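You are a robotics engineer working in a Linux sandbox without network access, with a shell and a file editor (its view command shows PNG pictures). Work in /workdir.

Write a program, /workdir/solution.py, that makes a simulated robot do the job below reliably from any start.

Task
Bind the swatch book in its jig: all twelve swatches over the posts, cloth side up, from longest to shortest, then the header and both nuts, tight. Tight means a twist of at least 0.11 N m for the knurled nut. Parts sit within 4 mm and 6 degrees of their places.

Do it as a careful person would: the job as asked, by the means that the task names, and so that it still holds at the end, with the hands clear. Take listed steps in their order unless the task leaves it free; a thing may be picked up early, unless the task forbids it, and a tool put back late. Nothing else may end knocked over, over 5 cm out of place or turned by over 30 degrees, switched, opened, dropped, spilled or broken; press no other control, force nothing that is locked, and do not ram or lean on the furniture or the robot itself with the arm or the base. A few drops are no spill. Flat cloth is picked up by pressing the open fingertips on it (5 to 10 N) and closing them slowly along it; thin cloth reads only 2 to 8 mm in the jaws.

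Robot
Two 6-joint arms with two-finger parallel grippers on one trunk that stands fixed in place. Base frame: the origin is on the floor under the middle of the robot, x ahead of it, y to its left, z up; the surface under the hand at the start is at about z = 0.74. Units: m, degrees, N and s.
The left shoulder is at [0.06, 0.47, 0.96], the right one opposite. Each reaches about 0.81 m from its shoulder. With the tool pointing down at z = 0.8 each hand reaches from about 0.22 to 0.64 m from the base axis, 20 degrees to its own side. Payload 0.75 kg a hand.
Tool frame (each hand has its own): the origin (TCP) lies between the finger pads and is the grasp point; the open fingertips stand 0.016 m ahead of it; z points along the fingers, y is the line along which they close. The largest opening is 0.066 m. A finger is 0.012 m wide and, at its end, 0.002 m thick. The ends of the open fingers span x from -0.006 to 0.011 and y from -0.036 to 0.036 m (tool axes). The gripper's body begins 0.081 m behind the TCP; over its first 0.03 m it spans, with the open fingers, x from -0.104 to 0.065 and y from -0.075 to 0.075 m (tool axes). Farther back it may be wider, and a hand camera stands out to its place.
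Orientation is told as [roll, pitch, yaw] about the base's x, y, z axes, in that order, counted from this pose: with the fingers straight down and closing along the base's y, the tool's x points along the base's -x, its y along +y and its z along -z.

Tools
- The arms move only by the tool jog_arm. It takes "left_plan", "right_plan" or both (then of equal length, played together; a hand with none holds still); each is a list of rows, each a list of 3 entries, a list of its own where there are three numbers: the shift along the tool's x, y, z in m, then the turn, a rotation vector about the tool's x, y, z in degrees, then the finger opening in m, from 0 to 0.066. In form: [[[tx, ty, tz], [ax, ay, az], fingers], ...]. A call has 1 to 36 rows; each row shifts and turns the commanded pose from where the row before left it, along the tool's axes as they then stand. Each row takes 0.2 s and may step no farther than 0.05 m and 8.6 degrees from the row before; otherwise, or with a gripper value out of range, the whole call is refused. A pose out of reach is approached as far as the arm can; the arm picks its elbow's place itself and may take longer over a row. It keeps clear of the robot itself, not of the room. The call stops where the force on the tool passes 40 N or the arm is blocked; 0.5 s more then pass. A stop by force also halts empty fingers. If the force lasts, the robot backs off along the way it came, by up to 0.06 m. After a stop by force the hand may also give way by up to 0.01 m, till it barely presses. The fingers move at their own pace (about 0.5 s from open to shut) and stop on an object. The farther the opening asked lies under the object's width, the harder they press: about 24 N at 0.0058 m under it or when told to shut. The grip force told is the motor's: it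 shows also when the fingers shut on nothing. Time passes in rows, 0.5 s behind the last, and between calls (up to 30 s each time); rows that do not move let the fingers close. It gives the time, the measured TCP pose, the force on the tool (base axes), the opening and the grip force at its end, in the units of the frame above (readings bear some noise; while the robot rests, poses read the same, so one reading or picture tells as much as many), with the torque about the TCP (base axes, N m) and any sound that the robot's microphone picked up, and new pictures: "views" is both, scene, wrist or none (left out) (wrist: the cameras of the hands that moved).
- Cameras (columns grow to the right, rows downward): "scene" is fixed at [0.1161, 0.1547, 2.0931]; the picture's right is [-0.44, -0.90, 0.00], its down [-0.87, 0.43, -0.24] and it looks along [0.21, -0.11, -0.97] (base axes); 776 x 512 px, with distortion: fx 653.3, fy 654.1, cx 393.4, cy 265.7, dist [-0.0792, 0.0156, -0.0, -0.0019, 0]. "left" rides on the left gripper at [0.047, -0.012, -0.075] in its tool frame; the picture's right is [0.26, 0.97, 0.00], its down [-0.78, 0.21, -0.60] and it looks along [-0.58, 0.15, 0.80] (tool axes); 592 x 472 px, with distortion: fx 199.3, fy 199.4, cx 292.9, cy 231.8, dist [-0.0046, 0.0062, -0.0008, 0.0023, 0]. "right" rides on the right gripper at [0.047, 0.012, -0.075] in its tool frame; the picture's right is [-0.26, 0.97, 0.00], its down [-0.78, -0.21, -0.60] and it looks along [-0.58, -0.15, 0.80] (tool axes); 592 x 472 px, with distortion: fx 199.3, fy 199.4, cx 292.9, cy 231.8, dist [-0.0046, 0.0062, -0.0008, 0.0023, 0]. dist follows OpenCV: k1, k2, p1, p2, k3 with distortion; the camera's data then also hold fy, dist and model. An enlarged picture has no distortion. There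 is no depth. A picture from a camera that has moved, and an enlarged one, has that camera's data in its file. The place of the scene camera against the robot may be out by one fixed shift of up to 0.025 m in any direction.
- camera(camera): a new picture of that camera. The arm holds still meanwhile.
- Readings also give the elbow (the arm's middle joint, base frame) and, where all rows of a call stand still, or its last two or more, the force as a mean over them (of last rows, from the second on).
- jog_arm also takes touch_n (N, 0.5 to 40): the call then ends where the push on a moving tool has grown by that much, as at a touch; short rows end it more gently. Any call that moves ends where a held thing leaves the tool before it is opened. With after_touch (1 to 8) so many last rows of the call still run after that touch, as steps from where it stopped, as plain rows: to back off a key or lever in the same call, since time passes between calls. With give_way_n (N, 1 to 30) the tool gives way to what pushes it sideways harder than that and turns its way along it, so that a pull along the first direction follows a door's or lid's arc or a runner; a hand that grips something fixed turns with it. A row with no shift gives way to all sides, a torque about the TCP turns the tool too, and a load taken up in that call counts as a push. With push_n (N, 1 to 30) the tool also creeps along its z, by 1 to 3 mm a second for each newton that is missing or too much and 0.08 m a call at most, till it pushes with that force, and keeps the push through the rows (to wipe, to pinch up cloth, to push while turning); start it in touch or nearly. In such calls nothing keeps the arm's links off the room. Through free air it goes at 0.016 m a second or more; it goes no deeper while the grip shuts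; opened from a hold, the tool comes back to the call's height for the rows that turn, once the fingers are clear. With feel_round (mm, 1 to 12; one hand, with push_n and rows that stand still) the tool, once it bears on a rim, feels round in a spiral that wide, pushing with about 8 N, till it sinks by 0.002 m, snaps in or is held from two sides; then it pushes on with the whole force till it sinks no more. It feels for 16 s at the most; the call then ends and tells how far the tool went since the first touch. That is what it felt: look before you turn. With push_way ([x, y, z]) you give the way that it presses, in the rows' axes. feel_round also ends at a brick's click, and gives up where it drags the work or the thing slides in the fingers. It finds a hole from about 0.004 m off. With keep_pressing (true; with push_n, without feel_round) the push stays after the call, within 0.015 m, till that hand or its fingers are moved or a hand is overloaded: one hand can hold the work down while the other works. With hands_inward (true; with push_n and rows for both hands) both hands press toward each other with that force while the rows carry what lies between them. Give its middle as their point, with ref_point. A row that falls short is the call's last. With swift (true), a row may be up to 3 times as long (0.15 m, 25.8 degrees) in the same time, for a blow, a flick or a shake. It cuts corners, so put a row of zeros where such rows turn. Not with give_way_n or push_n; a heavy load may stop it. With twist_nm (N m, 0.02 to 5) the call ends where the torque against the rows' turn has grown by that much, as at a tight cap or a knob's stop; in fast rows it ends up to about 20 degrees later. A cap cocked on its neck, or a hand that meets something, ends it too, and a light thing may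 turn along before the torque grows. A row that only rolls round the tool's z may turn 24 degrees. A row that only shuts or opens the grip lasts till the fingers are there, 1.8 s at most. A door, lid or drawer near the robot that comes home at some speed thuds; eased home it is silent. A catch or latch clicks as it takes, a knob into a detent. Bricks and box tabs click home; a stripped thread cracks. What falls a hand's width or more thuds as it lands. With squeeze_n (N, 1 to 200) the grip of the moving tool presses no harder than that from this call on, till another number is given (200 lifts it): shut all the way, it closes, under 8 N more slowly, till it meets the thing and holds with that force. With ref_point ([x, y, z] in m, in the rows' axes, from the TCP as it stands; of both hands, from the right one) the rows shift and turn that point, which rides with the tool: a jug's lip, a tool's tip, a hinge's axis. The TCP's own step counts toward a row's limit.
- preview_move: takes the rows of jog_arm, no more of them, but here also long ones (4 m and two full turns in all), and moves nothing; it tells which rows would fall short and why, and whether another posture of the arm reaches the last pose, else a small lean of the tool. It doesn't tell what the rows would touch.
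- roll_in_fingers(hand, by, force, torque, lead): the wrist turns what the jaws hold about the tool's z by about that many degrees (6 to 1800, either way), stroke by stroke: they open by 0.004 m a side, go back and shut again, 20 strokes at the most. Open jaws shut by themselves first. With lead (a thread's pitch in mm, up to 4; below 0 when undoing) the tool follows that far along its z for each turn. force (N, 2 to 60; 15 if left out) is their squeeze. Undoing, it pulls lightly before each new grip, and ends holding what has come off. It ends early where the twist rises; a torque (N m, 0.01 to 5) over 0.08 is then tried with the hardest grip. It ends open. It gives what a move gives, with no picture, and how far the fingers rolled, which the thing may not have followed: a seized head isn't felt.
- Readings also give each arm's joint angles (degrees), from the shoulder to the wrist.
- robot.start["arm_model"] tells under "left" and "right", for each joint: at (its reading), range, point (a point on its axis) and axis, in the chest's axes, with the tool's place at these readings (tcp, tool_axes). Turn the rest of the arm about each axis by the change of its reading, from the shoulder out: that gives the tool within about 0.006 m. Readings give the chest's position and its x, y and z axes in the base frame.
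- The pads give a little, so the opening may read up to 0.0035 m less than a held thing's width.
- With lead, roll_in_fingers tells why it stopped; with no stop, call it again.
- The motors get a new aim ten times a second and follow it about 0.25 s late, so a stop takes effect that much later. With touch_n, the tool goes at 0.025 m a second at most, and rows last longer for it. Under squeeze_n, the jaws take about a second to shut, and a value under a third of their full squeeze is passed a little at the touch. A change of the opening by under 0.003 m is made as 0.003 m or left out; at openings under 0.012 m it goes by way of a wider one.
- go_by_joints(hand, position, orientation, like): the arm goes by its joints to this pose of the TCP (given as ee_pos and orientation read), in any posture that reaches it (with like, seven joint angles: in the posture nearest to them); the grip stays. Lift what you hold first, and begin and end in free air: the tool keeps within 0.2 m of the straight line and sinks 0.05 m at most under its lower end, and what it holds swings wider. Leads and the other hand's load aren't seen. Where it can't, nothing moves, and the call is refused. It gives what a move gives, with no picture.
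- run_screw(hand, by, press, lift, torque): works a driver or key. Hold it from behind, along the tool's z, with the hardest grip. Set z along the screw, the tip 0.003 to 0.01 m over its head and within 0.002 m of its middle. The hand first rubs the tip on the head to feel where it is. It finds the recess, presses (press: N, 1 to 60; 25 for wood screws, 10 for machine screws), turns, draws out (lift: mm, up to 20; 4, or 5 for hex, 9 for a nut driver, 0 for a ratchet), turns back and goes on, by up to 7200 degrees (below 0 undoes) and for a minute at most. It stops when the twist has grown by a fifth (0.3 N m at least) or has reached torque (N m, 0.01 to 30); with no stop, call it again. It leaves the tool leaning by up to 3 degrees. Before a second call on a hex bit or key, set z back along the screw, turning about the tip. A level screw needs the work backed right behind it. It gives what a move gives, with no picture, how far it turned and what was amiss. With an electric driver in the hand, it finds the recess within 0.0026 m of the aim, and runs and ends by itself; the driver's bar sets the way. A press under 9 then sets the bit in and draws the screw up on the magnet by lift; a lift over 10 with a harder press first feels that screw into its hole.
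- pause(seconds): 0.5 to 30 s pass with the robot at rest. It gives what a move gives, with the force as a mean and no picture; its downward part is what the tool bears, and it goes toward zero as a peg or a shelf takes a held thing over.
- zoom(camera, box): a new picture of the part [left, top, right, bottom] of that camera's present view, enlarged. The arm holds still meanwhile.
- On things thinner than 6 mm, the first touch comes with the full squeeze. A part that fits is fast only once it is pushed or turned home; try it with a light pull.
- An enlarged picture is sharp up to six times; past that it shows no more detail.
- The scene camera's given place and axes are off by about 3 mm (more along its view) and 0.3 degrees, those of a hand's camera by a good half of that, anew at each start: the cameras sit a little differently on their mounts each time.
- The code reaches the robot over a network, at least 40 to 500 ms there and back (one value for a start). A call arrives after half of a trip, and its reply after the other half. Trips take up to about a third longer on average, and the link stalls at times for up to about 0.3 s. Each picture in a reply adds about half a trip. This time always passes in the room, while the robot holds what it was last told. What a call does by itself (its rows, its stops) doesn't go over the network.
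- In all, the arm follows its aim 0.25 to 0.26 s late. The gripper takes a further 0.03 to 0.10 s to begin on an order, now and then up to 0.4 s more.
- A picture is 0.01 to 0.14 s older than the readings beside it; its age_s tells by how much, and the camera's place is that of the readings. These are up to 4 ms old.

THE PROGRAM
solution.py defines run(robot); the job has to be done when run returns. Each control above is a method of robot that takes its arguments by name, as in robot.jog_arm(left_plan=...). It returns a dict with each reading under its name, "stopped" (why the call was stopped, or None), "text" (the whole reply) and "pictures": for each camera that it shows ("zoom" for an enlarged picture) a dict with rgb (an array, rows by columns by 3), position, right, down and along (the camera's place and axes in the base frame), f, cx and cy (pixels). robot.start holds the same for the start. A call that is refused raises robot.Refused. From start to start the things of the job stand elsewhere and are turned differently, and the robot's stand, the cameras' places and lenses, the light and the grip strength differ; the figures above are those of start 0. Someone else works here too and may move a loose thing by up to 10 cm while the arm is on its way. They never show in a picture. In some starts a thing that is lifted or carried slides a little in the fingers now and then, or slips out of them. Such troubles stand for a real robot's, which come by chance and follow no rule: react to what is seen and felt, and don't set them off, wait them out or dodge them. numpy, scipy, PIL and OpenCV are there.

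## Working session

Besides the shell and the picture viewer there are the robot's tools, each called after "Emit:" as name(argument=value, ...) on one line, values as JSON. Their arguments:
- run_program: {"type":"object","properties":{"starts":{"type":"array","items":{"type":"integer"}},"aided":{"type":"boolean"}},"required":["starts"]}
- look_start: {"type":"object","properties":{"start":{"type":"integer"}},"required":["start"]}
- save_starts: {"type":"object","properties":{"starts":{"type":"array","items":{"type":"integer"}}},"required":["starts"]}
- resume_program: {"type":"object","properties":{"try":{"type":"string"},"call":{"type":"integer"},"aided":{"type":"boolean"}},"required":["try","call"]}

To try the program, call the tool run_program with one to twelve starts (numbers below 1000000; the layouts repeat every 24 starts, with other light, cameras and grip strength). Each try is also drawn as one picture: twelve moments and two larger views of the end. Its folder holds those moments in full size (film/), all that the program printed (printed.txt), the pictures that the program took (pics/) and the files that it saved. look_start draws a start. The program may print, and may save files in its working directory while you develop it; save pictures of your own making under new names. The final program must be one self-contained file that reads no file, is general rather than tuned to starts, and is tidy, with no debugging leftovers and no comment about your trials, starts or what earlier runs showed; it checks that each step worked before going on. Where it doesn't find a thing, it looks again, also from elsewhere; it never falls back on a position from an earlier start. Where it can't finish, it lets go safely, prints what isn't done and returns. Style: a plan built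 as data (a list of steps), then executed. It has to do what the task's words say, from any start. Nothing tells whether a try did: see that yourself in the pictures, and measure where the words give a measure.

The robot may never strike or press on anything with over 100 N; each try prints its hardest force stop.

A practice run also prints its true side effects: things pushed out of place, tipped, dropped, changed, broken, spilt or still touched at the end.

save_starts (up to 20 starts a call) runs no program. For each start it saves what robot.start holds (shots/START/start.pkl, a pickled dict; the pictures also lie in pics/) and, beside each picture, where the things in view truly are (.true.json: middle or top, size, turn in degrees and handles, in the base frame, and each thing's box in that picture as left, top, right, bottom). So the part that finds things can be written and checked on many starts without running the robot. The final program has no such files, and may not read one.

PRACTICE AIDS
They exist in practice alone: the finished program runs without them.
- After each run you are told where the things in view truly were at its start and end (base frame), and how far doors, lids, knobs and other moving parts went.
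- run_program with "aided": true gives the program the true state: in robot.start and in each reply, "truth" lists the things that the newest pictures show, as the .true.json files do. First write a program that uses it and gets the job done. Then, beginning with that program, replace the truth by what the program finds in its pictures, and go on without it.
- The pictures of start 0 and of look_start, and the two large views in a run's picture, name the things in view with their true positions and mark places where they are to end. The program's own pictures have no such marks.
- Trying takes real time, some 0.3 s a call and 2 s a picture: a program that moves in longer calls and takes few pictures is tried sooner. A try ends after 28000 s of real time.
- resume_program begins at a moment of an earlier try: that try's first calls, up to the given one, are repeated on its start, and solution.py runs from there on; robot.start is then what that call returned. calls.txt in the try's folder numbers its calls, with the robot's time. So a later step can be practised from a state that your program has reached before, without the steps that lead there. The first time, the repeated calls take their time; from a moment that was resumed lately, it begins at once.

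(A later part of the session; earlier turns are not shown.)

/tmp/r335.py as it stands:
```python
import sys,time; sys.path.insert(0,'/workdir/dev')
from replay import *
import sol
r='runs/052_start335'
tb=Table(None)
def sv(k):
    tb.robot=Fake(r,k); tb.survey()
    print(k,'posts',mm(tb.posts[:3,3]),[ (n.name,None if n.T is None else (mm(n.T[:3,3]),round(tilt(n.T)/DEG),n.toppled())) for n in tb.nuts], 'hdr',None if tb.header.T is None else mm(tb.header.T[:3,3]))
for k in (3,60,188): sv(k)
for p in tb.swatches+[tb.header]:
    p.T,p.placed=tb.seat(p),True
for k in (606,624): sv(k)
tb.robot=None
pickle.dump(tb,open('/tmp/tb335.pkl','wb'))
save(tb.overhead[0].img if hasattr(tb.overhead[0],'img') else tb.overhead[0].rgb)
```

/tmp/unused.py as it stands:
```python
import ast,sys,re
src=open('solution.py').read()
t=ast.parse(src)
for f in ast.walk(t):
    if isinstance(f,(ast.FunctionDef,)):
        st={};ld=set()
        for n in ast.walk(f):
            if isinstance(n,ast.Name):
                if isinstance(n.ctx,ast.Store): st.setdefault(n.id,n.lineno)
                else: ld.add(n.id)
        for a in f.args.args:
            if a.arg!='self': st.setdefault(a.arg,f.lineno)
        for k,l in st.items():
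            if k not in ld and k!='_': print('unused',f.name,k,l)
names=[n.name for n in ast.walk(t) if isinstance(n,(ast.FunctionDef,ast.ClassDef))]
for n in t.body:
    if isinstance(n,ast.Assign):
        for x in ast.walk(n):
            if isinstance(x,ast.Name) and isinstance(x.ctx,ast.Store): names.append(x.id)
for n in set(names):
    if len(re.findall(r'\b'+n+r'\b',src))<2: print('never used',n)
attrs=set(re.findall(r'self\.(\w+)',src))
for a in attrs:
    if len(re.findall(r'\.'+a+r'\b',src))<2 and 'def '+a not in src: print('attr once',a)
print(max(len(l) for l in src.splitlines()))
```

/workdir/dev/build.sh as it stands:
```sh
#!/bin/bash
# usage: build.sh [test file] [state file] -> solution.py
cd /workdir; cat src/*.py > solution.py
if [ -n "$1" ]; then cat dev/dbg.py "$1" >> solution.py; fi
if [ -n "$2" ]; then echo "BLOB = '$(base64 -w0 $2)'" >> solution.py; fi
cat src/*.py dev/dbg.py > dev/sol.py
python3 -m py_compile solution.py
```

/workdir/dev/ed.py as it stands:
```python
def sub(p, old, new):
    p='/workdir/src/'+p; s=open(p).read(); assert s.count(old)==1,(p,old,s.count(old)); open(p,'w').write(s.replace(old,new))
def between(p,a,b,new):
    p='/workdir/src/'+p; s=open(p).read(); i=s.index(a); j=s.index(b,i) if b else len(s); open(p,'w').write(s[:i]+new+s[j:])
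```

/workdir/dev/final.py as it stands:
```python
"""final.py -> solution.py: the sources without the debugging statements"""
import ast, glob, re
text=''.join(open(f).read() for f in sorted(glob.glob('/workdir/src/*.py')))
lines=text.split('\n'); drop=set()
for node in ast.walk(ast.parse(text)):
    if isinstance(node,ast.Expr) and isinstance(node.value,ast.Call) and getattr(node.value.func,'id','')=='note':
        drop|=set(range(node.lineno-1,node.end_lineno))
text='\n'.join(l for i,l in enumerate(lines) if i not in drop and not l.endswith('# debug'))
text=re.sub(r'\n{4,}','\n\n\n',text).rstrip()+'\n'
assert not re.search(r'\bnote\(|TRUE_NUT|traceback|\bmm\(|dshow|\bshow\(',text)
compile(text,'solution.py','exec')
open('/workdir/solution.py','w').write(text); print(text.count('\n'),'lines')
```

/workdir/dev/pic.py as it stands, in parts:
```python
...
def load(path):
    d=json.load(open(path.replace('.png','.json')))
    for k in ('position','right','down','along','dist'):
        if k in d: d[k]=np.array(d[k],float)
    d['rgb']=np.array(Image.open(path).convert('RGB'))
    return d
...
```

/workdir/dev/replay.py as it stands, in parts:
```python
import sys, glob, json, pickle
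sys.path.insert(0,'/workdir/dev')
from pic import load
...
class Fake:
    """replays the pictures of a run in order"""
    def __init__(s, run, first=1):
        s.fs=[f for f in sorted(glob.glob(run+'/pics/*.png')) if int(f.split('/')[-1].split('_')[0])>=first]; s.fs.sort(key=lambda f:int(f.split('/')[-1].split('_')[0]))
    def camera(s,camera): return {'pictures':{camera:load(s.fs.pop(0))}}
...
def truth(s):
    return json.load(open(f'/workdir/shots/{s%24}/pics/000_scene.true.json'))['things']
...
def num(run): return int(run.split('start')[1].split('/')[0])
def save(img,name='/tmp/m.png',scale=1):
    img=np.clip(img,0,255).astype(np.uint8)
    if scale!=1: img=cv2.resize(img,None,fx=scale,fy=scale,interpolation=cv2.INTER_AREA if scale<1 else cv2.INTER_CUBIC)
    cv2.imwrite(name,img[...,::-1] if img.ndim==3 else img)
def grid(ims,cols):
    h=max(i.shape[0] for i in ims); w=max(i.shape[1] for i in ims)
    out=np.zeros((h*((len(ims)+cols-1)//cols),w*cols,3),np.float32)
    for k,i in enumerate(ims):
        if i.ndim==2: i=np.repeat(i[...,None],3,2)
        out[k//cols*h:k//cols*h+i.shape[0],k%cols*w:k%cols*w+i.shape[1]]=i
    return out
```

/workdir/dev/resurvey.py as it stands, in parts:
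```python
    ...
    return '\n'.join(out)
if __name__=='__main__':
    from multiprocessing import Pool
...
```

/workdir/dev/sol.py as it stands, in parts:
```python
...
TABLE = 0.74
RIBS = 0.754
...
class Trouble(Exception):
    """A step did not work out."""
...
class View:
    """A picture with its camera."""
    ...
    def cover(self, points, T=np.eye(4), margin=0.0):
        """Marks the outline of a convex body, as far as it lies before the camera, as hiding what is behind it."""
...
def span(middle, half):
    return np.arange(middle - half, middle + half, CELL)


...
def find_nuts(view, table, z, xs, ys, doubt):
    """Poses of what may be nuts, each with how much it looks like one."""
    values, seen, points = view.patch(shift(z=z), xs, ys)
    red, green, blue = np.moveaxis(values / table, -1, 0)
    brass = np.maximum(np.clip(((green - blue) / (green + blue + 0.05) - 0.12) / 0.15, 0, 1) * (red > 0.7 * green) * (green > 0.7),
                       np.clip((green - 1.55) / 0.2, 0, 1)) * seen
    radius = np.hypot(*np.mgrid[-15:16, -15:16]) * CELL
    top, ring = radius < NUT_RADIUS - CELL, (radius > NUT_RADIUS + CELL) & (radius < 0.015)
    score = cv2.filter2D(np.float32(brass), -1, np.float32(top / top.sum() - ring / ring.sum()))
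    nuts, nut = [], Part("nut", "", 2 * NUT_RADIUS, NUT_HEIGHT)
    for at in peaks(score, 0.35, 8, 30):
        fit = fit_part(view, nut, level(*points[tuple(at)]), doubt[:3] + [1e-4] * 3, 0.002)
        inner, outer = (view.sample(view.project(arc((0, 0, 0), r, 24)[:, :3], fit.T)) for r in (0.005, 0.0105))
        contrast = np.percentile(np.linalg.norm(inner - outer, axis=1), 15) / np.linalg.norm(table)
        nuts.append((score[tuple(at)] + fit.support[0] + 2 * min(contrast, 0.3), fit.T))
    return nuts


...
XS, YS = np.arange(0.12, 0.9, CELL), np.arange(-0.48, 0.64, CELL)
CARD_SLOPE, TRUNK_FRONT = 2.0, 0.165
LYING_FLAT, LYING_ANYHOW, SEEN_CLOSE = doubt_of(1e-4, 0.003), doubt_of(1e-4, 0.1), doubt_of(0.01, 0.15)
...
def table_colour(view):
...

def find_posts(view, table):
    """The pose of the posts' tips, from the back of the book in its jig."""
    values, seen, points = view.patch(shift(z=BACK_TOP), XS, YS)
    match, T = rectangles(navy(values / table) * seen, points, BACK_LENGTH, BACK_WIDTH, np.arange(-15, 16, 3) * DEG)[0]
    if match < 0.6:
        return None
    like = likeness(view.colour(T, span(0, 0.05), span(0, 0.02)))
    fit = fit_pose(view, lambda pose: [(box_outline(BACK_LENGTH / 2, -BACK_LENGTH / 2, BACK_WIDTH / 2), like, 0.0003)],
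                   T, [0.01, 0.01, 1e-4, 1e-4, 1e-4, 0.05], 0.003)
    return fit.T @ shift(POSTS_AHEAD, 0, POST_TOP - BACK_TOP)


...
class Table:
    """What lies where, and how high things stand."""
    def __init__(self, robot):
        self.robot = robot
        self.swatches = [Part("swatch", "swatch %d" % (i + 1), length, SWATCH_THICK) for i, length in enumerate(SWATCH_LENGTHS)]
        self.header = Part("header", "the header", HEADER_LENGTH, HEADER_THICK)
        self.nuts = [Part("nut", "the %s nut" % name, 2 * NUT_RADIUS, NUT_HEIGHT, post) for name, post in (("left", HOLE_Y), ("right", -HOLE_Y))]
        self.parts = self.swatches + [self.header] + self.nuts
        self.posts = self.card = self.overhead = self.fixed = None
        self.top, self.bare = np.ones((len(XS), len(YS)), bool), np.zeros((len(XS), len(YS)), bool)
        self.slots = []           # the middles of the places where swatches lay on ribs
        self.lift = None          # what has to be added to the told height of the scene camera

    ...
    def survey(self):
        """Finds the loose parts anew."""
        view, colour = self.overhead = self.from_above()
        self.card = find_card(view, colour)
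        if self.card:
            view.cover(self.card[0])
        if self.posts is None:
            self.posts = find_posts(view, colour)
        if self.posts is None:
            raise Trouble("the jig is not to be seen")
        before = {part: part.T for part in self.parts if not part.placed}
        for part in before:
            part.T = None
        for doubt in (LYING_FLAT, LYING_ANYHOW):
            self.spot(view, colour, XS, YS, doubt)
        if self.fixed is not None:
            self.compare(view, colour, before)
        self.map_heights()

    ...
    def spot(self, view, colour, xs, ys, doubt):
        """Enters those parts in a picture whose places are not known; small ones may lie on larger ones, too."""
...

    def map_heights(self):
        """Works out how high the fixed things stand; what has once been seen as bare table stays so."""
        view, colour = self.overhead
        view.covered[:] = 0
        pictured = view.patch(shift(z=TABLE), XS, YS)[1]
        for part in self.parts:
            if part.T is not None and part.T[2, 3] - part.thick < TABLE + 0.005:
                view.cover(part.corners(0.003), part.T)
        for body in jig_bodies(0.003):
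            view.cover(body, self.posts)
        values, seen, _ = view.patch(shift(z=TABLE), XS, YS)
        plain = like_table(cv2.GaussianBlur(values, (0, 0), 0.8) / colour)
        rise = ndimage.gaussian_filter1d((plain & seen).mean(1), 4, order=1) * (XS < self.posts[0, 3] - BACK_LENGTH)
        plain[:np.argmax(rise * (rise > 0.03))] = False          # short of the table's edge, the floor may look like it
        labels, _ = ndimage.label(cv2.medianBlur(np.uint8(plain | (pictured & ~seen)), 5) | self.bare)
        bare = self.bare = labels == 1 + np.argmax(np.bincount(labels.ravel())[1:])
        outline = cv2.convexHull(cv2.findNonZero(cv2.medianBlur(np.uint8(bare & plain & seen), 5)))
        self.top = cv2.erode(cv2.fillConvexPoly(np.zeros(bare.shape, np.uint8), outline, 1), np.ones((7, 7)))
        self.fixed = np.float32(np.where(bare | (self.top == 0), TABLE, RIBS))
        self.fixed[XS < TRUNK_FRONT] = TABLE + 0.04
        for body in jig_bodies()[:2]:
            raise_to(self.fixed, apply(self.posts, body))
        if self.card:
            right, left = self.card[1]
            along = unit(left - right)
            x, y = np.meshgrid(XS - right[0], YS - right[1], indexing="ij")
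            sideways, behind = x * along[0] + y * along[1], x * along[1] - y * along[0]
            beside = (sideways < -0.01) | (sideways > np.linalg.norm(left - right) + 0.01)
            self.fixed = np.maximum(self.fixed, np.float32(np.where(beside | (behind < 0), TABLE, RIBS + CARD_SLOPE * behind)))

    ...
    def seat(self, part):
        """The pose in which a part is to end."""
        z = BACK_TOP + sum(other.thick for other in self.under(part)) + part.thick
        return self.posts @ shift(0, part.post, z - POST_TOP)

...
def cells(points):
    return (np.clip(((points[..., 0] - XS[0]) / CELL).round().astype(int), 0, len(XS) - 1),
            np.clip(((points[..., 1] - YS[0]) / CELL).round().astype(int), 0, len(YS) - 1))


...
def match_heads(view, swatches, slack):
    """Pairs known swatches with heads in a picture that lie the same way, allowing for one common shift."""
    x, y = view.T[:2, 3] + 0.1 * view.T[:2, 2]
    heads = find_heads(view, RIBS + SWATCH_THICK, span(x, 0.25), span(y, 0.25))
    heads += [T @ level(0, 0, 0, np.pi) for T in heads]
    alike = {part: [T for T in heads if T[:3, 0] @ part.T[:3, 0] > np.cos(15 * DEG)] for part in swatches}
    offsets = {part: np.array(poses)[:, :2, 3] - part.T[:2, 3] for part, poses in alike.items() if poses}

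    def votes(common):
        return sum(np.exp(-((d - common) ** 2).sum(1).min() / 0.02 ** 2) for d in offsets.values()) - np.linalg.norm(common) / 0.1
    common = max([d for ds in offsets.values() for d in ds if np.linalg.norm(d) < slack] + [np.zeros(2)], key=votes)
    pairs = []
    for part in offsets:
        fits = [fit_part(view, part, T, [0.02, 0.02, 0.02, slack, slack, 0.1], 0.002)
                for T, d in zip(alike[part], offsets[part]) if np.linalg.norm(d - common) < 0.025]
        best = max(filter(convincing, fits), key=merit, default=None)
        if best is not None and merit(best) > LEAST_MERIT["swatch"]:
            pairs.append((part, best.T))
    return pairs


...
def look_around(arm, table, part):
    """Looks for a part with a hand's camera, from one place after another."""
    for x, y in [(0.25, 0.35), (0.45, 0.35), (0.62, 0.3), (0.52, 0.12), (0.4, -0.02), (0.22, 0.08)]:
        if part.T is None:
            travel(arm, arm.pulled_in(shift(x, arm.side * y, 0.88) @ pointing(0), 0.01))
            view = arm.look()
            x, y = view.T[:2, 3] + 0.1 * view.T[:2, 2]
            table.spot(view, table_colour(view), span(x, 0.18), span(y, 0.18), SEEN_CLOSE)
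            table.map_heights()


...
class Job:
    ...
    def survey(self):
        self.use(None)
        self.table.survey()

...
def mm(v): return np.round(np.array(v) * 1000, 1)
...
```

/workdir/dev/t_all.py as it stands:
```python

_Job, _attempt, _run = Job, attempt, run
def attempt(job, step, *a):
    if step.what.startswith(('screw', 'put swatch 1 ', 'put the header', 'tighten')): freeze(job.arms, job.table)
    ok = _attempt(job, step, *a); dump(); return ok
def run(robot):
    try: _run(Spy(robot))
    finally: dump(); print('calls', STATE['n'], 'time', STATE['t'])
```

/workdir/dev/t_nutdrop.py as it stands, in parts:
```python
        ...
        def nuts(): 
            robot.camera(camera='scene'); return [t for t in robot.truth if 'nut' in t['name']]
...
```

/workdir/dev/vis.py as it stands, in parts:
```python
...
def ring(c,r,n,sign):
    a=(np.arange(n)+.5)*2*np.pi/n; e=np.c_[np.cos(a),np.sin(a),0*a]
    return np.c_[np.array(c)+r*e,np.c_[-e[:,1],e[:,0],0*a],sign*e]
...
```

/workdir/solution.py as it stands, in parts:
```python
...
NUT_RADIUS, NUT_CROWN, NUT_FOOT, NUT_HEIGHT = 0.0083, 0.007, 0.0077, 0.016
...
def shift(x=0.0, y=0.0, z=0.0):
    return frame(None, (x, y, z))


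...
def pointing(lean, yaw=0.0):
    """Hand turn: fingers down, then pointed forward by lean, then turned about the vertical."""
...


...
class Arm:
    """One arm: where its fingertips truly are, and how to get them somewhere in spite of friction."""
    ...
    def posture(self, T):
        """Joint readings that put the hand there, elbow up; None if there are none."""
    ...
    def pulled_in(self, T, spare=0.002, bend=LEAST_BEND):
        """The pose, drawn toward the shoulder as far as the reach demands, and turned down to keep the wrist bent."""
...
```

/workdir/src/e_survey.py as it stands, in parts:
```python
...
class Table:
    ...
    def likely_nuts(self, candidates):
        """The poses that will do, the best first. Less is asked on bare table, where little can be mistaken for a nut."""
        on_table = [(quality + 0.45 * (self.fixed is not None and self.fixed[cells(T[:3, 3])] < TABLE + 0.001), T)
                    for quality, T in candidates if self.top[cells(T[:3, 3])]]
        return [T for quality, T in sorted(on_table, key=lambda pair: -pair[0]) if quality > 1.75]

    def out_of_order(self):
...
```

```bash
cd /workdir && cp dev/sol.py /tmp/sol_old.py && PYTHONPATH=dev python3 - <<'E'
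from ed import *
sub('src/d_parts.py','''    brass = np.maximum(np.clip(((green - blue) / (green + blue + 0.05) - 0.12) / 0.15, 0, 1) * (red > 0.7 * green) * (green > 0.7),
                       np.clip((green - 1.55) / 0.2, 0, 1)) * seen
''','''    yellow = np.clip(((green - blue) / (green + blue + 0.05) - 0.12) / 0.15, 0, 1) * (red > 0.7 * green) * (green > 0.7)
    brass = [np.maximum(yellow, np.clip((green - glint) / 0.2, 0, 1)) * seen for glint in (1.1, 1.55)]
''')
sub('src/d_parts.py','''    score = cv2.filter2D(np.float32(brass), -1, np.float32(top / top.sum() - ring / ring.sum()))
''','''    score = np.max([cv2.filter2D(np.float32(shade), -1, np.float32(top / top.sum() - ring / ring.sum())) for shade in brass], axis=0)
''')
sub('src/d_parts.py','''    """Poses of what may be nuts, each with how much it looks like one."""''','''    """Poses of what may be nuts, each with how much it looks like one; their tops are yellow, or pale where they glint."""''')
sub('src/f_calibrate.py','''    for x, y in [(0.25, 0.35), (0.45, 0.35), (0.62, 0.3), (0.52, 0.12), (0.4, -0.02), (0.22, 0.08)]:''',
'''    for x, y in [(0.25, 0.35), (0.45, 0.35), (0.45, 0.48), (0.58, 0.44), (0.6, 0.27), (0.52, 0.12), (0.4, -0.02), (0.22, 0.08)]:''')
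sub('src/f_calibrate.py','''            x, y = view.T[:2, 3] + 0.1 * view.T[:2, 2]
            table.spot(view, table_colour(view), span(x, 0.18), span(y, 0.18), SEEN_CLOSE)''',
'''            if table.card:
                view.cover(card_body(table.card[1]))
            x, y = view.T[:2, 3] + 0.1 * view.T[:2, 2]
            table.spot(view, table_colour(view), span(x, 0.22), span(y, 0.22), SEEN_CLOSE)''')
sub('src/e_survey.py','''def find_posts(view, table):''','''def card_body(foot):
    """A wedge that holds the card, with its pictures of the parts."""
    return np.array([(x + back, y + side, TABLE + up) for (x, y), side in zip(foot, (-0.015, 0.015))
                     for back, up in ((-0.008, 0), (0.15, 0), (0.1, 0.1 * CARD_SLOPE), (0.04, 0.1 * CARD_SLOPE))])


def find_posts(view, table):''')
E
dev/build.sh dev/t_all.py >/dev/null 2>&1; cp /tmp/final_v3.py solution.py
cat > /tmp/evalnuts.py <<'E'
import sys,time; sys.path.insert(0,'/workdir/dev')
from replay import *
import sol
def pics(run): return sorted(glob.glob(run+'/pics/*.png'),key=lambda f:int(f.split('/')[-1].split('_')[0]))
def surveys(run): return [int(f.split('/')[-1].split('_')[0]) for f in pics(run) if 'scene' in f]
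def one(r):
    S=surveys(r); tb=Table(None); rec=[]
    orig=tb.likely_nuts
    def spy(c):
        rec.append([(q+0.45*(tb.fixed is not None and tb.fixed[cells(T[:3,3])]<TABLE+.001),T) for q,T in c if tb.top[cells(T[:3,3])]]); return orig(c)
    tb.likely_nuts=spy
    tr=[np.array(t['centre'][:2]) for t in truth(num(r)) if 'nut' in t['name']]
    out=r[5:]
    def report(tr):
        c=sum(rec,[]); del rec[:]
        d=lambda T:min([np.linalg.norm(T[:2,3]-t) for t in tr] or [1])
        good=[max([q for q,T in c if np.linalg.norm(T[:2,3]-t)<.035],default=0) for t in tr]
        bad=max([(q,T) for q,T in c if d(T)>=.035],key=lambda p:p[0],default=(0,np.eye(4)))
        return ' | true %s false %.2f%s'%(' '.join('%.2f'%g for g in good),bad[0],' at %s'%mm(bad[1][:2,3]).round() if bad[0]>1.6 else '')
    tb.robot=Fake(r,S[1]); tb.survey(); out+=report(tr)+' n=%d'%sum(n.T is not None for n in tb.nuts)
    for p in tb.swatches+[tb.header]: p.T,p.placed=tb.seat(p),True
    tb.nuts[0].T,tb.nuts[0].placed=tb.seat(tb.nuts[0]),True
    tb.robot=Fake(r,S[-1]); tb.survey(); out+=report([])
    return out
if __name__=='__main__':
    from multiprocessing import Pool
    cv2.setNumThreads(1)
    for o in Pool(2).imap(one,sorted(sum((glob.glob('runs/'+g) for g in sys.argv[1:]),[]))): print(o,flush=True)
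E
time python3 /tmp/evalnuts.py '052_*' '050_*'
```

```text
050_start324 | true 2.56 2.34 false 1.22 n=2 | true  false 1.82 at [421.  47.]
050_start325 | true 2.31 2.44 false 0.96 n=2 | true  false 1.77 at [586. 322.]
050_start326 | true 2.55 2.41 false 0.93 n=2 | true  false 1.60
050_start327 | true 2.47 2.47 false 1.13 n=2 | true  false 2.92 at [591.  61.]
050_start328 | true 2.57 2.59 false 1.32 n=2 | true  false 1.72 at [556. 261.]
050_start329 | true 2.54 2.41 false 0.92 n=2 | true  false 1.57
050_start330 | true 2.49 2.47 false 1.26 n=2 | true  false 1.55
050_start331 | true 2.59 2.57 false 1.49 n=2 | true  false 1.57
050_start332 | true 2.58 2.55 false 1.21 n=2 | true  false 1.74 at [552. 314.]
050_start333 | true 2.56 1.98 false 1.46 n=2 | true  false 1.81 at [556. 236.]
050_start334 | true 2.51 2.52 false 2.03 at [251.  54.] n=2 | true  false 1.52
050_start342 | true 2.52 2.59 false 1.56 n=2 | true  false 1.91 at [542. 409.]
052_start335 | true 0.00 2.53 false 1.25 n=1 | true  false 1.51
052_start336 | true 2.58 2.59 false 0.91 n=2 | true  false 1.81 at [545. 327.]
052_start337 | true 2.52 2.60 false 1.23 n=2 | true  false 1.78 at [ 538. -230.]
052_start338 | true 2.46 2.51 false 0.89 n=2 | true  false 1.53
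052_start339 | true 1.93 2.31 false 1.01 n=2 | true  false 1.66 at [554. 347.]
052_start340 | true 2.57 2.58 false 1.33 n=2 | true  false 1.70 at [511. 429.]
052_start341 | true 2.58 2.43 false 0.77 n=2 | true  false 1.61 at [412.  42.]
052_start343 | true 2.50 2.48 false 0.84 n=2 | true  false 1.53
052_start344 | true 2.55 2.40 false 0.64 n=2 | true  false 1.49
052_start345 | true 2.56 2.56 false 1.18 n=2 | true  false 1.52
052_start351 | true 2.46 2.47 false 0.98 n=2 | true  false 1.47
052_start353 | true 2.53 2.44 false 2.00 at [286. -70.] n=2 | true  false 1.60
Traceback (most recent call last):
  File "<stdin>", line 2, in <module>
  File "/workdir/dev/ed.py", line 2, in sub
    p='/workdir/src/'+p; s=open(p).read(); assert s.count(old)==1,(p,old,s.count(old)); open(p,'w').write(s.replace(old,new))
                           ~~~~^^^
FileNotFoundError: [Errno 2] No such file or directory: '/workdir/src/src/d_parts.py'

real	2m46.841s
user	5m12.239s
sys	0m6.809s
```

```bash
cd /workdir && PYTHONPATH=dev python3 - <<'E'
from ed import *
sub('d_parts.py','''    brass = np.maximum(np.clip(((green - blue) / (green + blue + 0.05) - 0.12) / 0.15, 0, 1) * (red > 0.7 * green) * (green > 0.7),
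                       np.clip((green - 1.55) / 0.2, 0, 1)) * seen
''','''    yellow = np.clip(((green - blue) / (green + blue + 0.05) - 0.12) / 0.15, 0, 1) * (red > 0.7 * green) * (green > 0.7)
    brass = [np.maximum(yellow, np.clip((green - glint) / 0.2, 0, 1)) * seen for glint in (1.1, 1.55)]
''')
sub('d_parts.py','''    score = cv2.filter2D(np.float32(brass), -1, np.float32(top / top.sum() - ring / ring.sum()))
''','''    score = np.max([cv2.filter2D(np.float32(shade), -1, np.float32(top / top.sum() - ring / ring.sum())) for shade in brass], axis=0)
''')
sub('d_parts.py','''    """Poses of what may be nuts, each with how much it looks like one."""''','''    """Poses of what may be nuts, each with how much it looks like one; their tops are yellow, or pale where they glint."""''')
sub('f_calibrate.py','''    for x, y in [(0.25, 0.35), (0.45, 0.35), (0.62, 0.3), (0.52, 0.12), (0.4, -0.02), (0.22, 0.08)]:''',
'''    for x, y in [(0.25, 0.35), (0.45, 0.35), (0.45, 0.48), (0.58, 0.44), (0.6, 0.27), (0.52, 0.12), (0.4, -0.02), (0.22, 0.08)]:''')
sub('f_calibrate.py','''            x, y = view.T[:2, 3] + 0.1 * view.T[:2, 2]
            table.spot(view, table_colour(view), span(x, 0.18), span(y, 0.18), SEEN_CLOSE)''',
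'''            if table.card:
                view.cover(card_body(table.card[1]))
            x, y = view.T[:2, 3] + 0.1 * view.T[:2, 2]
            table.spot(view, table_colour(view), span(x, 0.22), span(y, 0.22), SEEN_CLOSE)''')
sub('e_survey.py','''def find_posts(view, table):''','''def card_body(foot):
    """A wedge that holds the card, with its pictures of the parts."""
    return np.array([(x + back, y + side, TABLE + up) for (x, y), side in zip(foot, (-0.015, 0.015))
                     for back, up in ((-0.008, 0), (0.15, 0), (0.1, 0.1 * CARD_SLOPE), (0.04, 0.1 * CARD_SLOPE))])


def find_posts(view, table):''')
E
dev/build.sh dev/t_all.py >/dev/null 2>&1; cp /tmp/final_v3.py solution.py; grep -c card_body dev/sol.py && time python3 /tmp/evalnuts.py '052_*' '050_*'
```

```text
2
050_start324 | true 2.56 2.34 false 1.49 n=2 | true  false 1.82 at [421.  47.]
050_start325 | true 2.31 2.44 false 1.76 at [ 360. -134.] n=2 | true  false 1.77 at [586. 322.]
050_start326 | true 2.55 2.41 false 2.10 at [209.  58.] n=2 | true  false 1.60
050_start327 | true 2.58 2.56 false 2.18 at [186. 159.] n=2 | true  false 3.03 at [591.  61.]
050_start328 | true 2.57 2.60 false 1.45 n=2 | true  false 1.72 at [556. 261.]
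050_start329 | true 2.58 2.53 false 2.10 at [221.  77.] n=2 | true  false 1.57
050_start330 | true 2.58 2.56 false 1.37 n=2 | true  false 1.56
050_start331 | true 2.59 2.59 false 1.46 n=2 | true  false 1.65 at [491.  29.]
050_start332 | true 2.58 2.55 false 2.16 at [176. 200.] n=2 | true  false 1.74 at [552. 314.]
050_start333 | true 2.56 1.98 false 1.58 n=2 | true  false 1.81 at [556. 236.]
050_start334 | true 2.51 2.58 false 2.30 at [251.  54.] n=2 | true  false 1.61 at [603.  21.]
050_start342 | true 2.59 2.60 false 1.48 n=2 | true  false 1.91 at [542. 409.]
052_start335 | true 2.49 2.59 false 2.09 at [274.  74.] n=2 | true  false 2.94 at [674. 422.]
052_start336 | true 2.60 2.59 false 1.61 at [ 537. -264.] n=2 | true  false 1.81 at [545. 327.]
052_start337 | true 2.56 2.60 false 1.23 n=2 | true  false 1.76 at [499. 163.]
052_start338 | true 2.55 2.57 false 1.51 n=2 | true  false 1.53
052_start339 | true 1.93 2.31 false 1.53 n=2 | true  false 1.66 at [554. 347.]
052_start340 | true 2.57 2.58 false 1.26 n=2 | true  false 1.70 at [511. 429.]
052_start341 | true 2.59 2.54 false 2.11 at [188. 131.] n=2 | true  false 1.61 at [412.  42.]
052_start343 | true 2.57 2.48 false 1.61 at [ 350. -237.] n=2 | true  false 1.53
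052_start344 | true 2.59 2.54 false 1.68 at [ 515. -349.] n=2 | true  false 1.49
052_start345 | true 2.58 2.60 false 1.59 n=2 | true  false 1.52
052_start351 | true 2.59 2.56 false 1.42 n=2 | true  false 1.47
052_start353 | true 2.59 2.58 false 2.15 at [286. -70.] n=2 | true  false 1.60
real	2m36.501s
user	4m55.465s
sys	0m5.932s
```

```bash
cd /workdir && grep -n "\.overhead\|map_heights" src/*.py; PYTHONPATH=dev python3 - <<'E'
from ed import *
sub('e_survey.py','''            raise Trouble("the jig is not to be seen")
''','''            raise Trouble("the jig is not to be seen")
        if self.top is None:
            self.map_top()
''')
sub('e_survey.py','''        self.posts = self.card = self.overhead = self.fixed = None
        self.top, self.bare = np.ones((len(XS), len(YS)), bool), np.zeros((len(XS), len(YS)), bool)
''','''        self.posts = self.card = self.overhead = self.top = self.fixed = None
        self.bare = np.zeros((len(XS), len(YS)), bool)
''')
sub('e_survey.py','''    def map_heights(self):
        """Works out how high the fixed things stand; what has once been seen as bare table stays so."""
        view, colour = self.overhead
        view.covered[:] = 0
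''','''    def map_top(self):
        """Works out how far the table's top reaches and where it is bare; what has once been seen as bare stays so."""
        view, colour = self.overhead
        hidden, view.covered = view.covered, np.zeros_like(view.covered)
''')
sub('e_survey.py','''        bare = self.bare = labels == 1 + np.argmax(np.bincount(labels.ravel())[1:])
        outline = cv2.convexHull(cv2.findNonZero(cv2.medianBlur(np.uint8(bare & plain & seen), 5)))
        self.top = cv2.erode(cv2.fillConvexPoly(np.zeros(bare.shape, np.uint8), outline, 1), np.ones((7, 7)))
        self.fixed = np.float32(np.where(bare | (self.top == 0), TABLE, RIBS))
''','''        self.bare = labels == 1 + np.argmax(np.bincount(labels.ravel())[1:])
        outline = cv2.convexHull(cv2.findNonZero(cv2.medianBlur(np.uint8(self.bare & plain & seen), 5)))
        self.top = cv2.erode(cv2.fillConvexPoly(np.zeros(seen.shape, np.uint8), outline, 1), np.ones((7, 7)))
        view.covered = hidden

    def map_heights(self):
        """Works out how high the fixed things stand."""
        self.map_top()
        self.fixed = np.float32(np.where(self.bare | (self.top == 0), TABLE, RIBS))
''')
E
dev/build.sh dev/t_all.py >/dev/null 2>&1; cp /tmp/final_v3.py solution.py
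cat > /tmp/cmp.py <<'E'
import sys; sys.path.insert(0,'/workdir/dev'); sys.path.insert(0,'/tmp')
from replay import *
import sol, sol_old
from evalnuts import surveys
def one(r):
    S=surveys(r); res=[]
    for m in (sol_old,sol):
        tb=m.Table(None); tb.robot=Fake(r,S[1]); tb.survey(); res.append(tb)
    a,b=res
    tr=[np.array(t['centre'][:2]) for t in truth(num(r)) if 'nut' in t['name']]
    return '%s fixed diff %d top diff %d moved %.1f mm; nut errs %s'%(r[5:],(abs(a.fixed-b.fixed)>.002).sum(),(a.top!=b.top).sum(),
        max(1000*np.linalg.norm(p.T[:3,3]-q.T[:3,3]) if p.T is not None and q.T is not None else 999 for p,q in zip(a.parts,b.parts)),
        [None if n.T is None else round(1000*min(np.linalg.norm(n.T[:2,3]-t) for t in tr)) for n in b.nuts])
if __name__=='__main__':
    from multiprocessing import Pool
    cv2.setNumThreads(1)
    for o in Pool(2).imap(one,sorted(sum((glob.glob('runs/'+g) for g in sys.argv[1:]),[]))): print(o,flush=True)
E
time python3 /tmp/cmp.py '052_*' '050_*'
cat > /tmp/r335d.py <<'E'
import sys,time; sys.path.insert(0,'/workdir/dev')
from replay import *
fs=sorted(glob.glob('runs/052_start335/pics/*.png'),key=lambda f:int(f.split('/')[-1].split('_')[0]))
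ims=[]
for f in fs:
    n=int(f.split('/')[-1].split('_')[0])
    if 612<n<650 and ('left' in f or 'right' in f):
        tb=pickle.load(open('/tmp/tb335.pkl','rb'))
        view=View(load(f)); x,y=view.T[:2,3]+0.1*view.T[:2,2]
        view.cover(card_body(tb.card[1]))
        im=np.float32(load(f)['rgb']); im[view.covered>0]*=(1,.5,.5); ims.append(im)
        tb.spot(view,table_colour(view),span(x,.22),span(y,.22),SEEN_CLOSE)
        print(f.split('/')[-1],[None if n.T is None else mm(n.T[:3,3]) for n in tb.nuts])
save(grid(ims[:3],3),scale=0.75)
E
python3 /tmp/r335d.py
```

```text
src/e_survey.py:137:        self.posts = self.card = self.overhead = self.fixed = None
src/e_survey.py:163:        view, colour = self.overhead = self.from_above()
src/e_survey.py:178:        self.map_heights()
src/e_survey.py:251:    def map_heights(self):
src/e_survey.py:253:        view, colour = self.overhead
src/f_calibrate.py:110:            table.map_heights()
050_start324 fixed diff 0 top diff 0 moved 0.0 mm; nut errs [4, 5]
050_start325 fixed diff 0 top diff 0 moved 0.0 mm; nut errs [10, 10]
050_start326 fixed diff 0 top diff 0 moved 0.0 mm; nut errs [12, 13]
050_start327 fixed diff 0 top diff 0 moved 0.0 mm; nut errs [7, 8]
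050_start328 fixed diff 0 top diff 0 moved 0.0 mm; nut errs [8, 6]
050_start329 fixed diff 0 top diff 0 moved 0.0 mm; nut errs [6, 7]
050_start330 fixed diff 0 top diff 0 moved 0.0 mm; nut errs [10, 11]
050_start331 fixed diff 0 top diff 0 moved 0.0 mm; nut errs [14, 14]
050_start332 fixed diff 0 top diff 0 moved 0.0 mm; nut errs [7, 6]
050_start333 fixed diff 0 top diff 0 moved 0.0 mm; nut errs [8, 9]
050_start334 fixed diff 0 top diff 0 moved 0.0 mm; nut errs [3, 2]
050_start342 fixed diff 0 top diff 0 moved 0.0 mm; nut errs [4, 4]
052_start335 fixed diff 271 top diff 0 moved 999.0 mm; nut errs [7, 12]
052_start336 fixed diff 0 top diff 0 moved 0.0 mm; nut errs [5, 6]
052_start337 fixed diff 0 top diff 0 moved 0.0 mm; nut errs [7, 5]
052_start338 fixed diff 0 top diff 0 moved 0.0 mm; nut errs [9, 9]
052_start339 fixed diff 0 top diff 0 moved 0.0 mm; nut errs [7, 8]
052_start340 fixed diff 0 top diff 0 moved 0.0 mm; nut errs [5, 6]
052_start341 fixed diff 0 top diff 0 moved 0.0 mm; nut errs [2, 2]
052_start343 fixed diff 0 top diff 0 moved 0.0 mm; nut errs [10, 11]
052_start344 fixed diff 0 top diff 0 moved 0.0 mm; nut errs [2, 1]
052_start345 fixed diff 0 top diff 0 moved 0.0 mm; nut errs [6, 6]
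052_start351 fixed diff 0 top diff 0 moved 0.0 mm; nut errs [12, 12]
052_start353 fixed diff 0 top diff 0 moved 0.0 mm; nut errs [4, 4]
616_left.png [None, None]
618_left.png [array([686.7, 404.5, 742.7]), None]
620_left.png [array([778.1, 265.3, 747.8]), array([754.5, 195.8, 757.9])]
641_left.png [None, None]
643_left.png [array([686.3, 404.8, 743.2]), None]
645_left.png [array([576.6, 534.5, 751.5]), array([576.6, 534.4, 751.5])]
647_left.png [array([751.1,  -3.5, 746.1]), array([734.3, -19.4, 755.4])]
649_left.png [array([539.9, 216.5, 764.3]), None]
real	3m19.827s
user	6m17.156s
sys	0m9.182s
```

View /tmp/m.png

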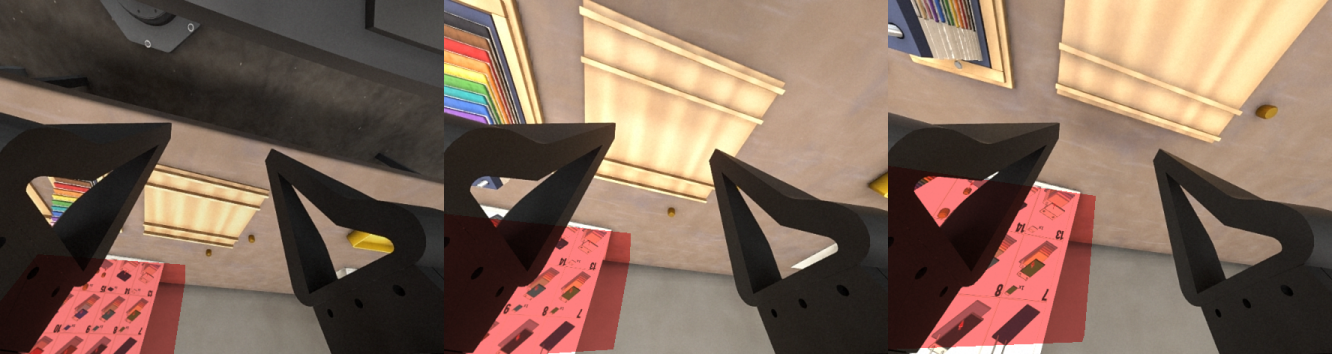

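```bash
cd /workdir && PYTHONPATH=dev python3 - <<'E'
from ed import *
sub('e_survey.py','((-0.008, 0), (0.15, 0),','((-0.02, 0), (0.15, 0),')
sub('e_survey.py','''        return [T for quality, T in sorted(on_table, key=lambda pair: -pair[0]) if quality > 1.75]
''','''        ranked = [T for quality, T in sorted(on_table, key=lambda pair: -pair[0]) if quality > 1.75]
        return [T for k, T in enumerate(ranked) if all(np.linalg.norm(T[:2, 3] - better[:2, 3]) > NUT_RADIUS for better in ranked[:k])]
''')
sub('f_calibrate.py','(0.58, 0.44), (0.6, 0.27),','(0.58, 0.44), (0.62, 0.3),')
sub('f_calibrate.py','''(0.22, 0.08)]:
        if part.T is None:''','''(0.22, 0.08)]:
        if part.T is None and YS[0] + 0.12 < arm.side * y < YS[-1] - 0.12:''')
sub('f_calibrate.py','span(x, 0.22), span(y, 0.22), SEEN_CLOSE)','span(x, 0.18), span(y, 0.18), SEEN_CLOSE)')
E
dev/build.sh dev/t_all.py >/dev/null 2>&1; cp /tmp/final_v3.py solution.py
sed -i 's/span(x,.22),span(y,.22)/span(x,.18),span(y,.18)/' /tmp/r335d.py
(python3 /tmp/r335d.py &
python3 - <<'E'
import sys; sys.path.insert(0,'/workdir/dev')
from replay import *
class R: start=pickle.load(open('/workdir/shots/335/start.pkl','rb'))
for name in ('left','right'):
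    arm=Arm(R,name)
    print(name,[(x,y,arm.posture(arm.pulled_in(shift(x,arm.side*y,.88)@pointing(0),.01)) is not None) for x,y in [(0.45, 0.48), (0.58, 0.44), (0.62, 0.3)]])
E
python3 /tmp/r335.py; wait); sed -n 98,114p src/f_calibrate.py
python3 dev/final.py && python3 /tmp/unused.py; cp solution.py /tmp/final_v4.py; diff /tmp/final_v3.py solution.py
```

```text
left [(0.45, 0.48, True), (0.58, 0.44, True), (0.62, 0.3, True)]
right [(0.45, 0.48, True), (0.58, 0.44, True), (0.62, 0.3, True)]
616_left.png [None, None]
618_left.png [None, None]
620_left.png [None, None]
641_left.png [None, None]
643_left.png [None, None]
645_left.png [array([590.9, 241.1, 748.7]), None]
647_left.png [None, None]
649_left.png [None, None]
3 posts [589.  121.2 833. ] [('the left nut', (array([566.3, 520.2, 756. ]), 0, 0)), ('the right nut', (array([644.2,  50.6, 756. ]), 0, 0))] hdr [360.3 149.3 750. ]
60 posts [589.  121.2 833. ] [('the left nut', (array([566.3, 520.2, 756. ]), 0, 0)), ('the right nut', (array([644.2,  50.6, 756. ]), 0, 0))] hdr [360.3 149.3 750. ]
188 posts [589.  121.2 833. ] [('the left nut', (array([566.3, 520.2, 756. ]), 0, 0)), ('the right nut', (array([674.2, 421.9, 756. ]), 0, 0))] hdr [360.2 149.3 750. ]
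606 posts [589.  121.2 833. ] [('the left nut', (array([566.3, 520.2, 756. ]), 0, 0)), ('the right nut', (array([674.2, 421.9, 756. ]), 0, 0))] hdr [589.  121.2 825. ]
624 posts [589.  121.2 833. ] [('the left nut', (array([566.3, 520.2, 756. ]), 0, 0)), ('the right nut', (array([674.2, 421.9, 756. ]), 0, 0))] hdr [589.  121.2 825. ]


def look_around(arm, table, part):
    """Looks for a part with a hand's camera, from one place after another."""
    for x, y in [(0.25, 0.35), (0.45, 0.35), (0.45, 0.48), (0.58, 0.44), (0.62, 0.3), (0.52, 0.12), (0.4, -0.02), (0.22, 0.08)]:
        if part.T is None and YS[0] + 0.12 < arm.side * y < YS[-1] - 0.12:
            travel(arm, arm.pulled_in(shift(x, arm.side * y, 0.88) @ pointing(0), 0.01))
            view = arm.look()
            if table.card:
                view.cover(card_body(table.card[1]))
            x, y = view.T[:2, 3] + 0.1 * view.T[:2, 2]
            table.spot(view, table_colour(view), span(x, 0.18), span(y, 0.18), SEEN_CLOSE)
            table.map_heights()


2449 lines
147
984c984
<     """Poses of what may be nuts, each with how much it looks like one."""
---
>     """Poses of what may be nuts, each with how much it looks like one; their tops are yellow, or pale where they glint."""
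987,988c987,988
<     brass = np.maximum(np.clip(((green - blue) / (green + blue + 0.05) - 0.12) / 0.15, 0, 1) * (red > 0.7 * green) * (green > 0.7),
<                        np.clip((green - 1.55) / 0.2, 0, 1)) * seen
---
>     yellow = np.clip(((green - blue) / (green + blue + 0.05) - 0.12) / 0.15, 0, 1) * (red > 0.7 * green) * (green > 0.7)
>     brass = [np.maximum(yellow, np.clip((green - glint) / 0.2, 0, 1)) * seen for glint in (1.1, 1.55)]
991c991
<     score = cv2.filter2D(np.float32(brass), -1, np.float32(top / top.sum() - ring / ring.sum()))
---
>     score = np.max([cv2.filter2D(np.float32(shade), -1, np.float32(top / top.sum() - ring / ring.sum())) for shade in brass], axis=0)
1058a1059,1064
> def card_body(foot):
>     """A wedge that holds the card, with its pictures of the parts."""
>     return np.array([(x + back, y + side, TABLE + up) for (x, y), side in zip(foot, (-0.015, 0.015))
>                      for back, up in ((-0.02, 0), (0.15, 0), (0.1, 0.1 * CARD_SLOPE), (0.04, 0.1 * CARD_SLOPE))])
> 
> 
1131,1132c1137,1138
<         self.posts = self.card = self.overhead = self.fixed = None
<         self.top, self.bare = np.ones((len(XS), len(YS)), bool), np.zeros((len(XS), len(YS)), bool)
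---
>         self.posts = self.card = self.overhead = self.top = self.fixed = None
>         self.bare = np.zeros((len(XS), len(YS)), bool)
1164a1171,1172
>         if self.top is None:
>             self.map_top()
1228c1236,1237
<         return [T for quality, T in sorted(on_table, key=lambda pair: -pair[0]) if quality > 1.75]
---
>         ranked = [T for quality, T in sorted(on_table, key=lambda pair: -pair[0]) if quality > 1.75]
>         return [T for k, T in enumerate(ranked) if all(np.linalg.norm(T[:2, 3] - better[:2, 3]) > NUT_RADIUS for better in ranked[:k])]
1243,1244c1252,1253
<     def map_heights(self):
<         """Works out how high the fixed things stand; what has once been seen as bare table stays so."""
---
>     def map_top(self):
>         """Works out how far the table's top reaches and where it is bare; what has once been seen as bare stays so."""
1246c1255
<         view.covered[:] = 0
---
>         hidden, view.covered = view.covered, np.zeros_like(view.covered)
1258,1261c1267,1275
<         bare = self.bare = labels == 1 + np.argmax(np.bincount(labels.ravel())[1:])
<         outline = cv2.convexHull(cv2.findNonZero(cv2.medianBlur(np.uint8(bare & plain & seen), 5)))
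<         self.top = cv2.erode(cv2.fillConvexPoly(np.zeros(bare.shape, np.uint8), outline, 1), np.ones((7, 7)))
<         self.fixed = np.float32(np.where(bare | (self.top == 0), TABLE, RIBS))
---
>         self.bare = labels == 1 + np.argmax(np.bincount(labels.ravel())[1:])
>         outline = cv2.convexHull(cv2.findNonZero(cv2.medianBlur(np.uint8(self.bare & plain & seen), 5)))
>         self.top = cv2.erode(cv2.fillConvexPoly(np.zeros(seen.shape, np.uint8), outline, 1), np.ones((7, 7)))
>         view.covered = hidden
> 
>     def map_heights(self):
>         """Works out how high the fixed things stand."""
>         self.map_top()
>         self.fixed = np.float32(np.where(self.bare | (self.top == 0), TABLE, RIBS))
1438,1439c1452,1453
<     for x, y in [(0.25, 0.35), (0.45, 0.35), (0.62, 0.3), (0.52, 0.12), (0.4, -0.02), (0.22, 0.08)]:
<         if part.T is None:
---
>     for x, y in [(0.25, 0.35), (0.45, 0.35), (0.45, 0.48), (0.58, 0.44), (0.62, 0.3), (0.52, 0.12), (0.4, -0.02), (0.22, 0.08)]:
>         if part.T is None and YS[0] + 0.12 < arm.side * y < YS[-1] - 0.12:
1441a1456,1457
>             if table.card:
>                 view.cover(card_body(table.card[1]))
```

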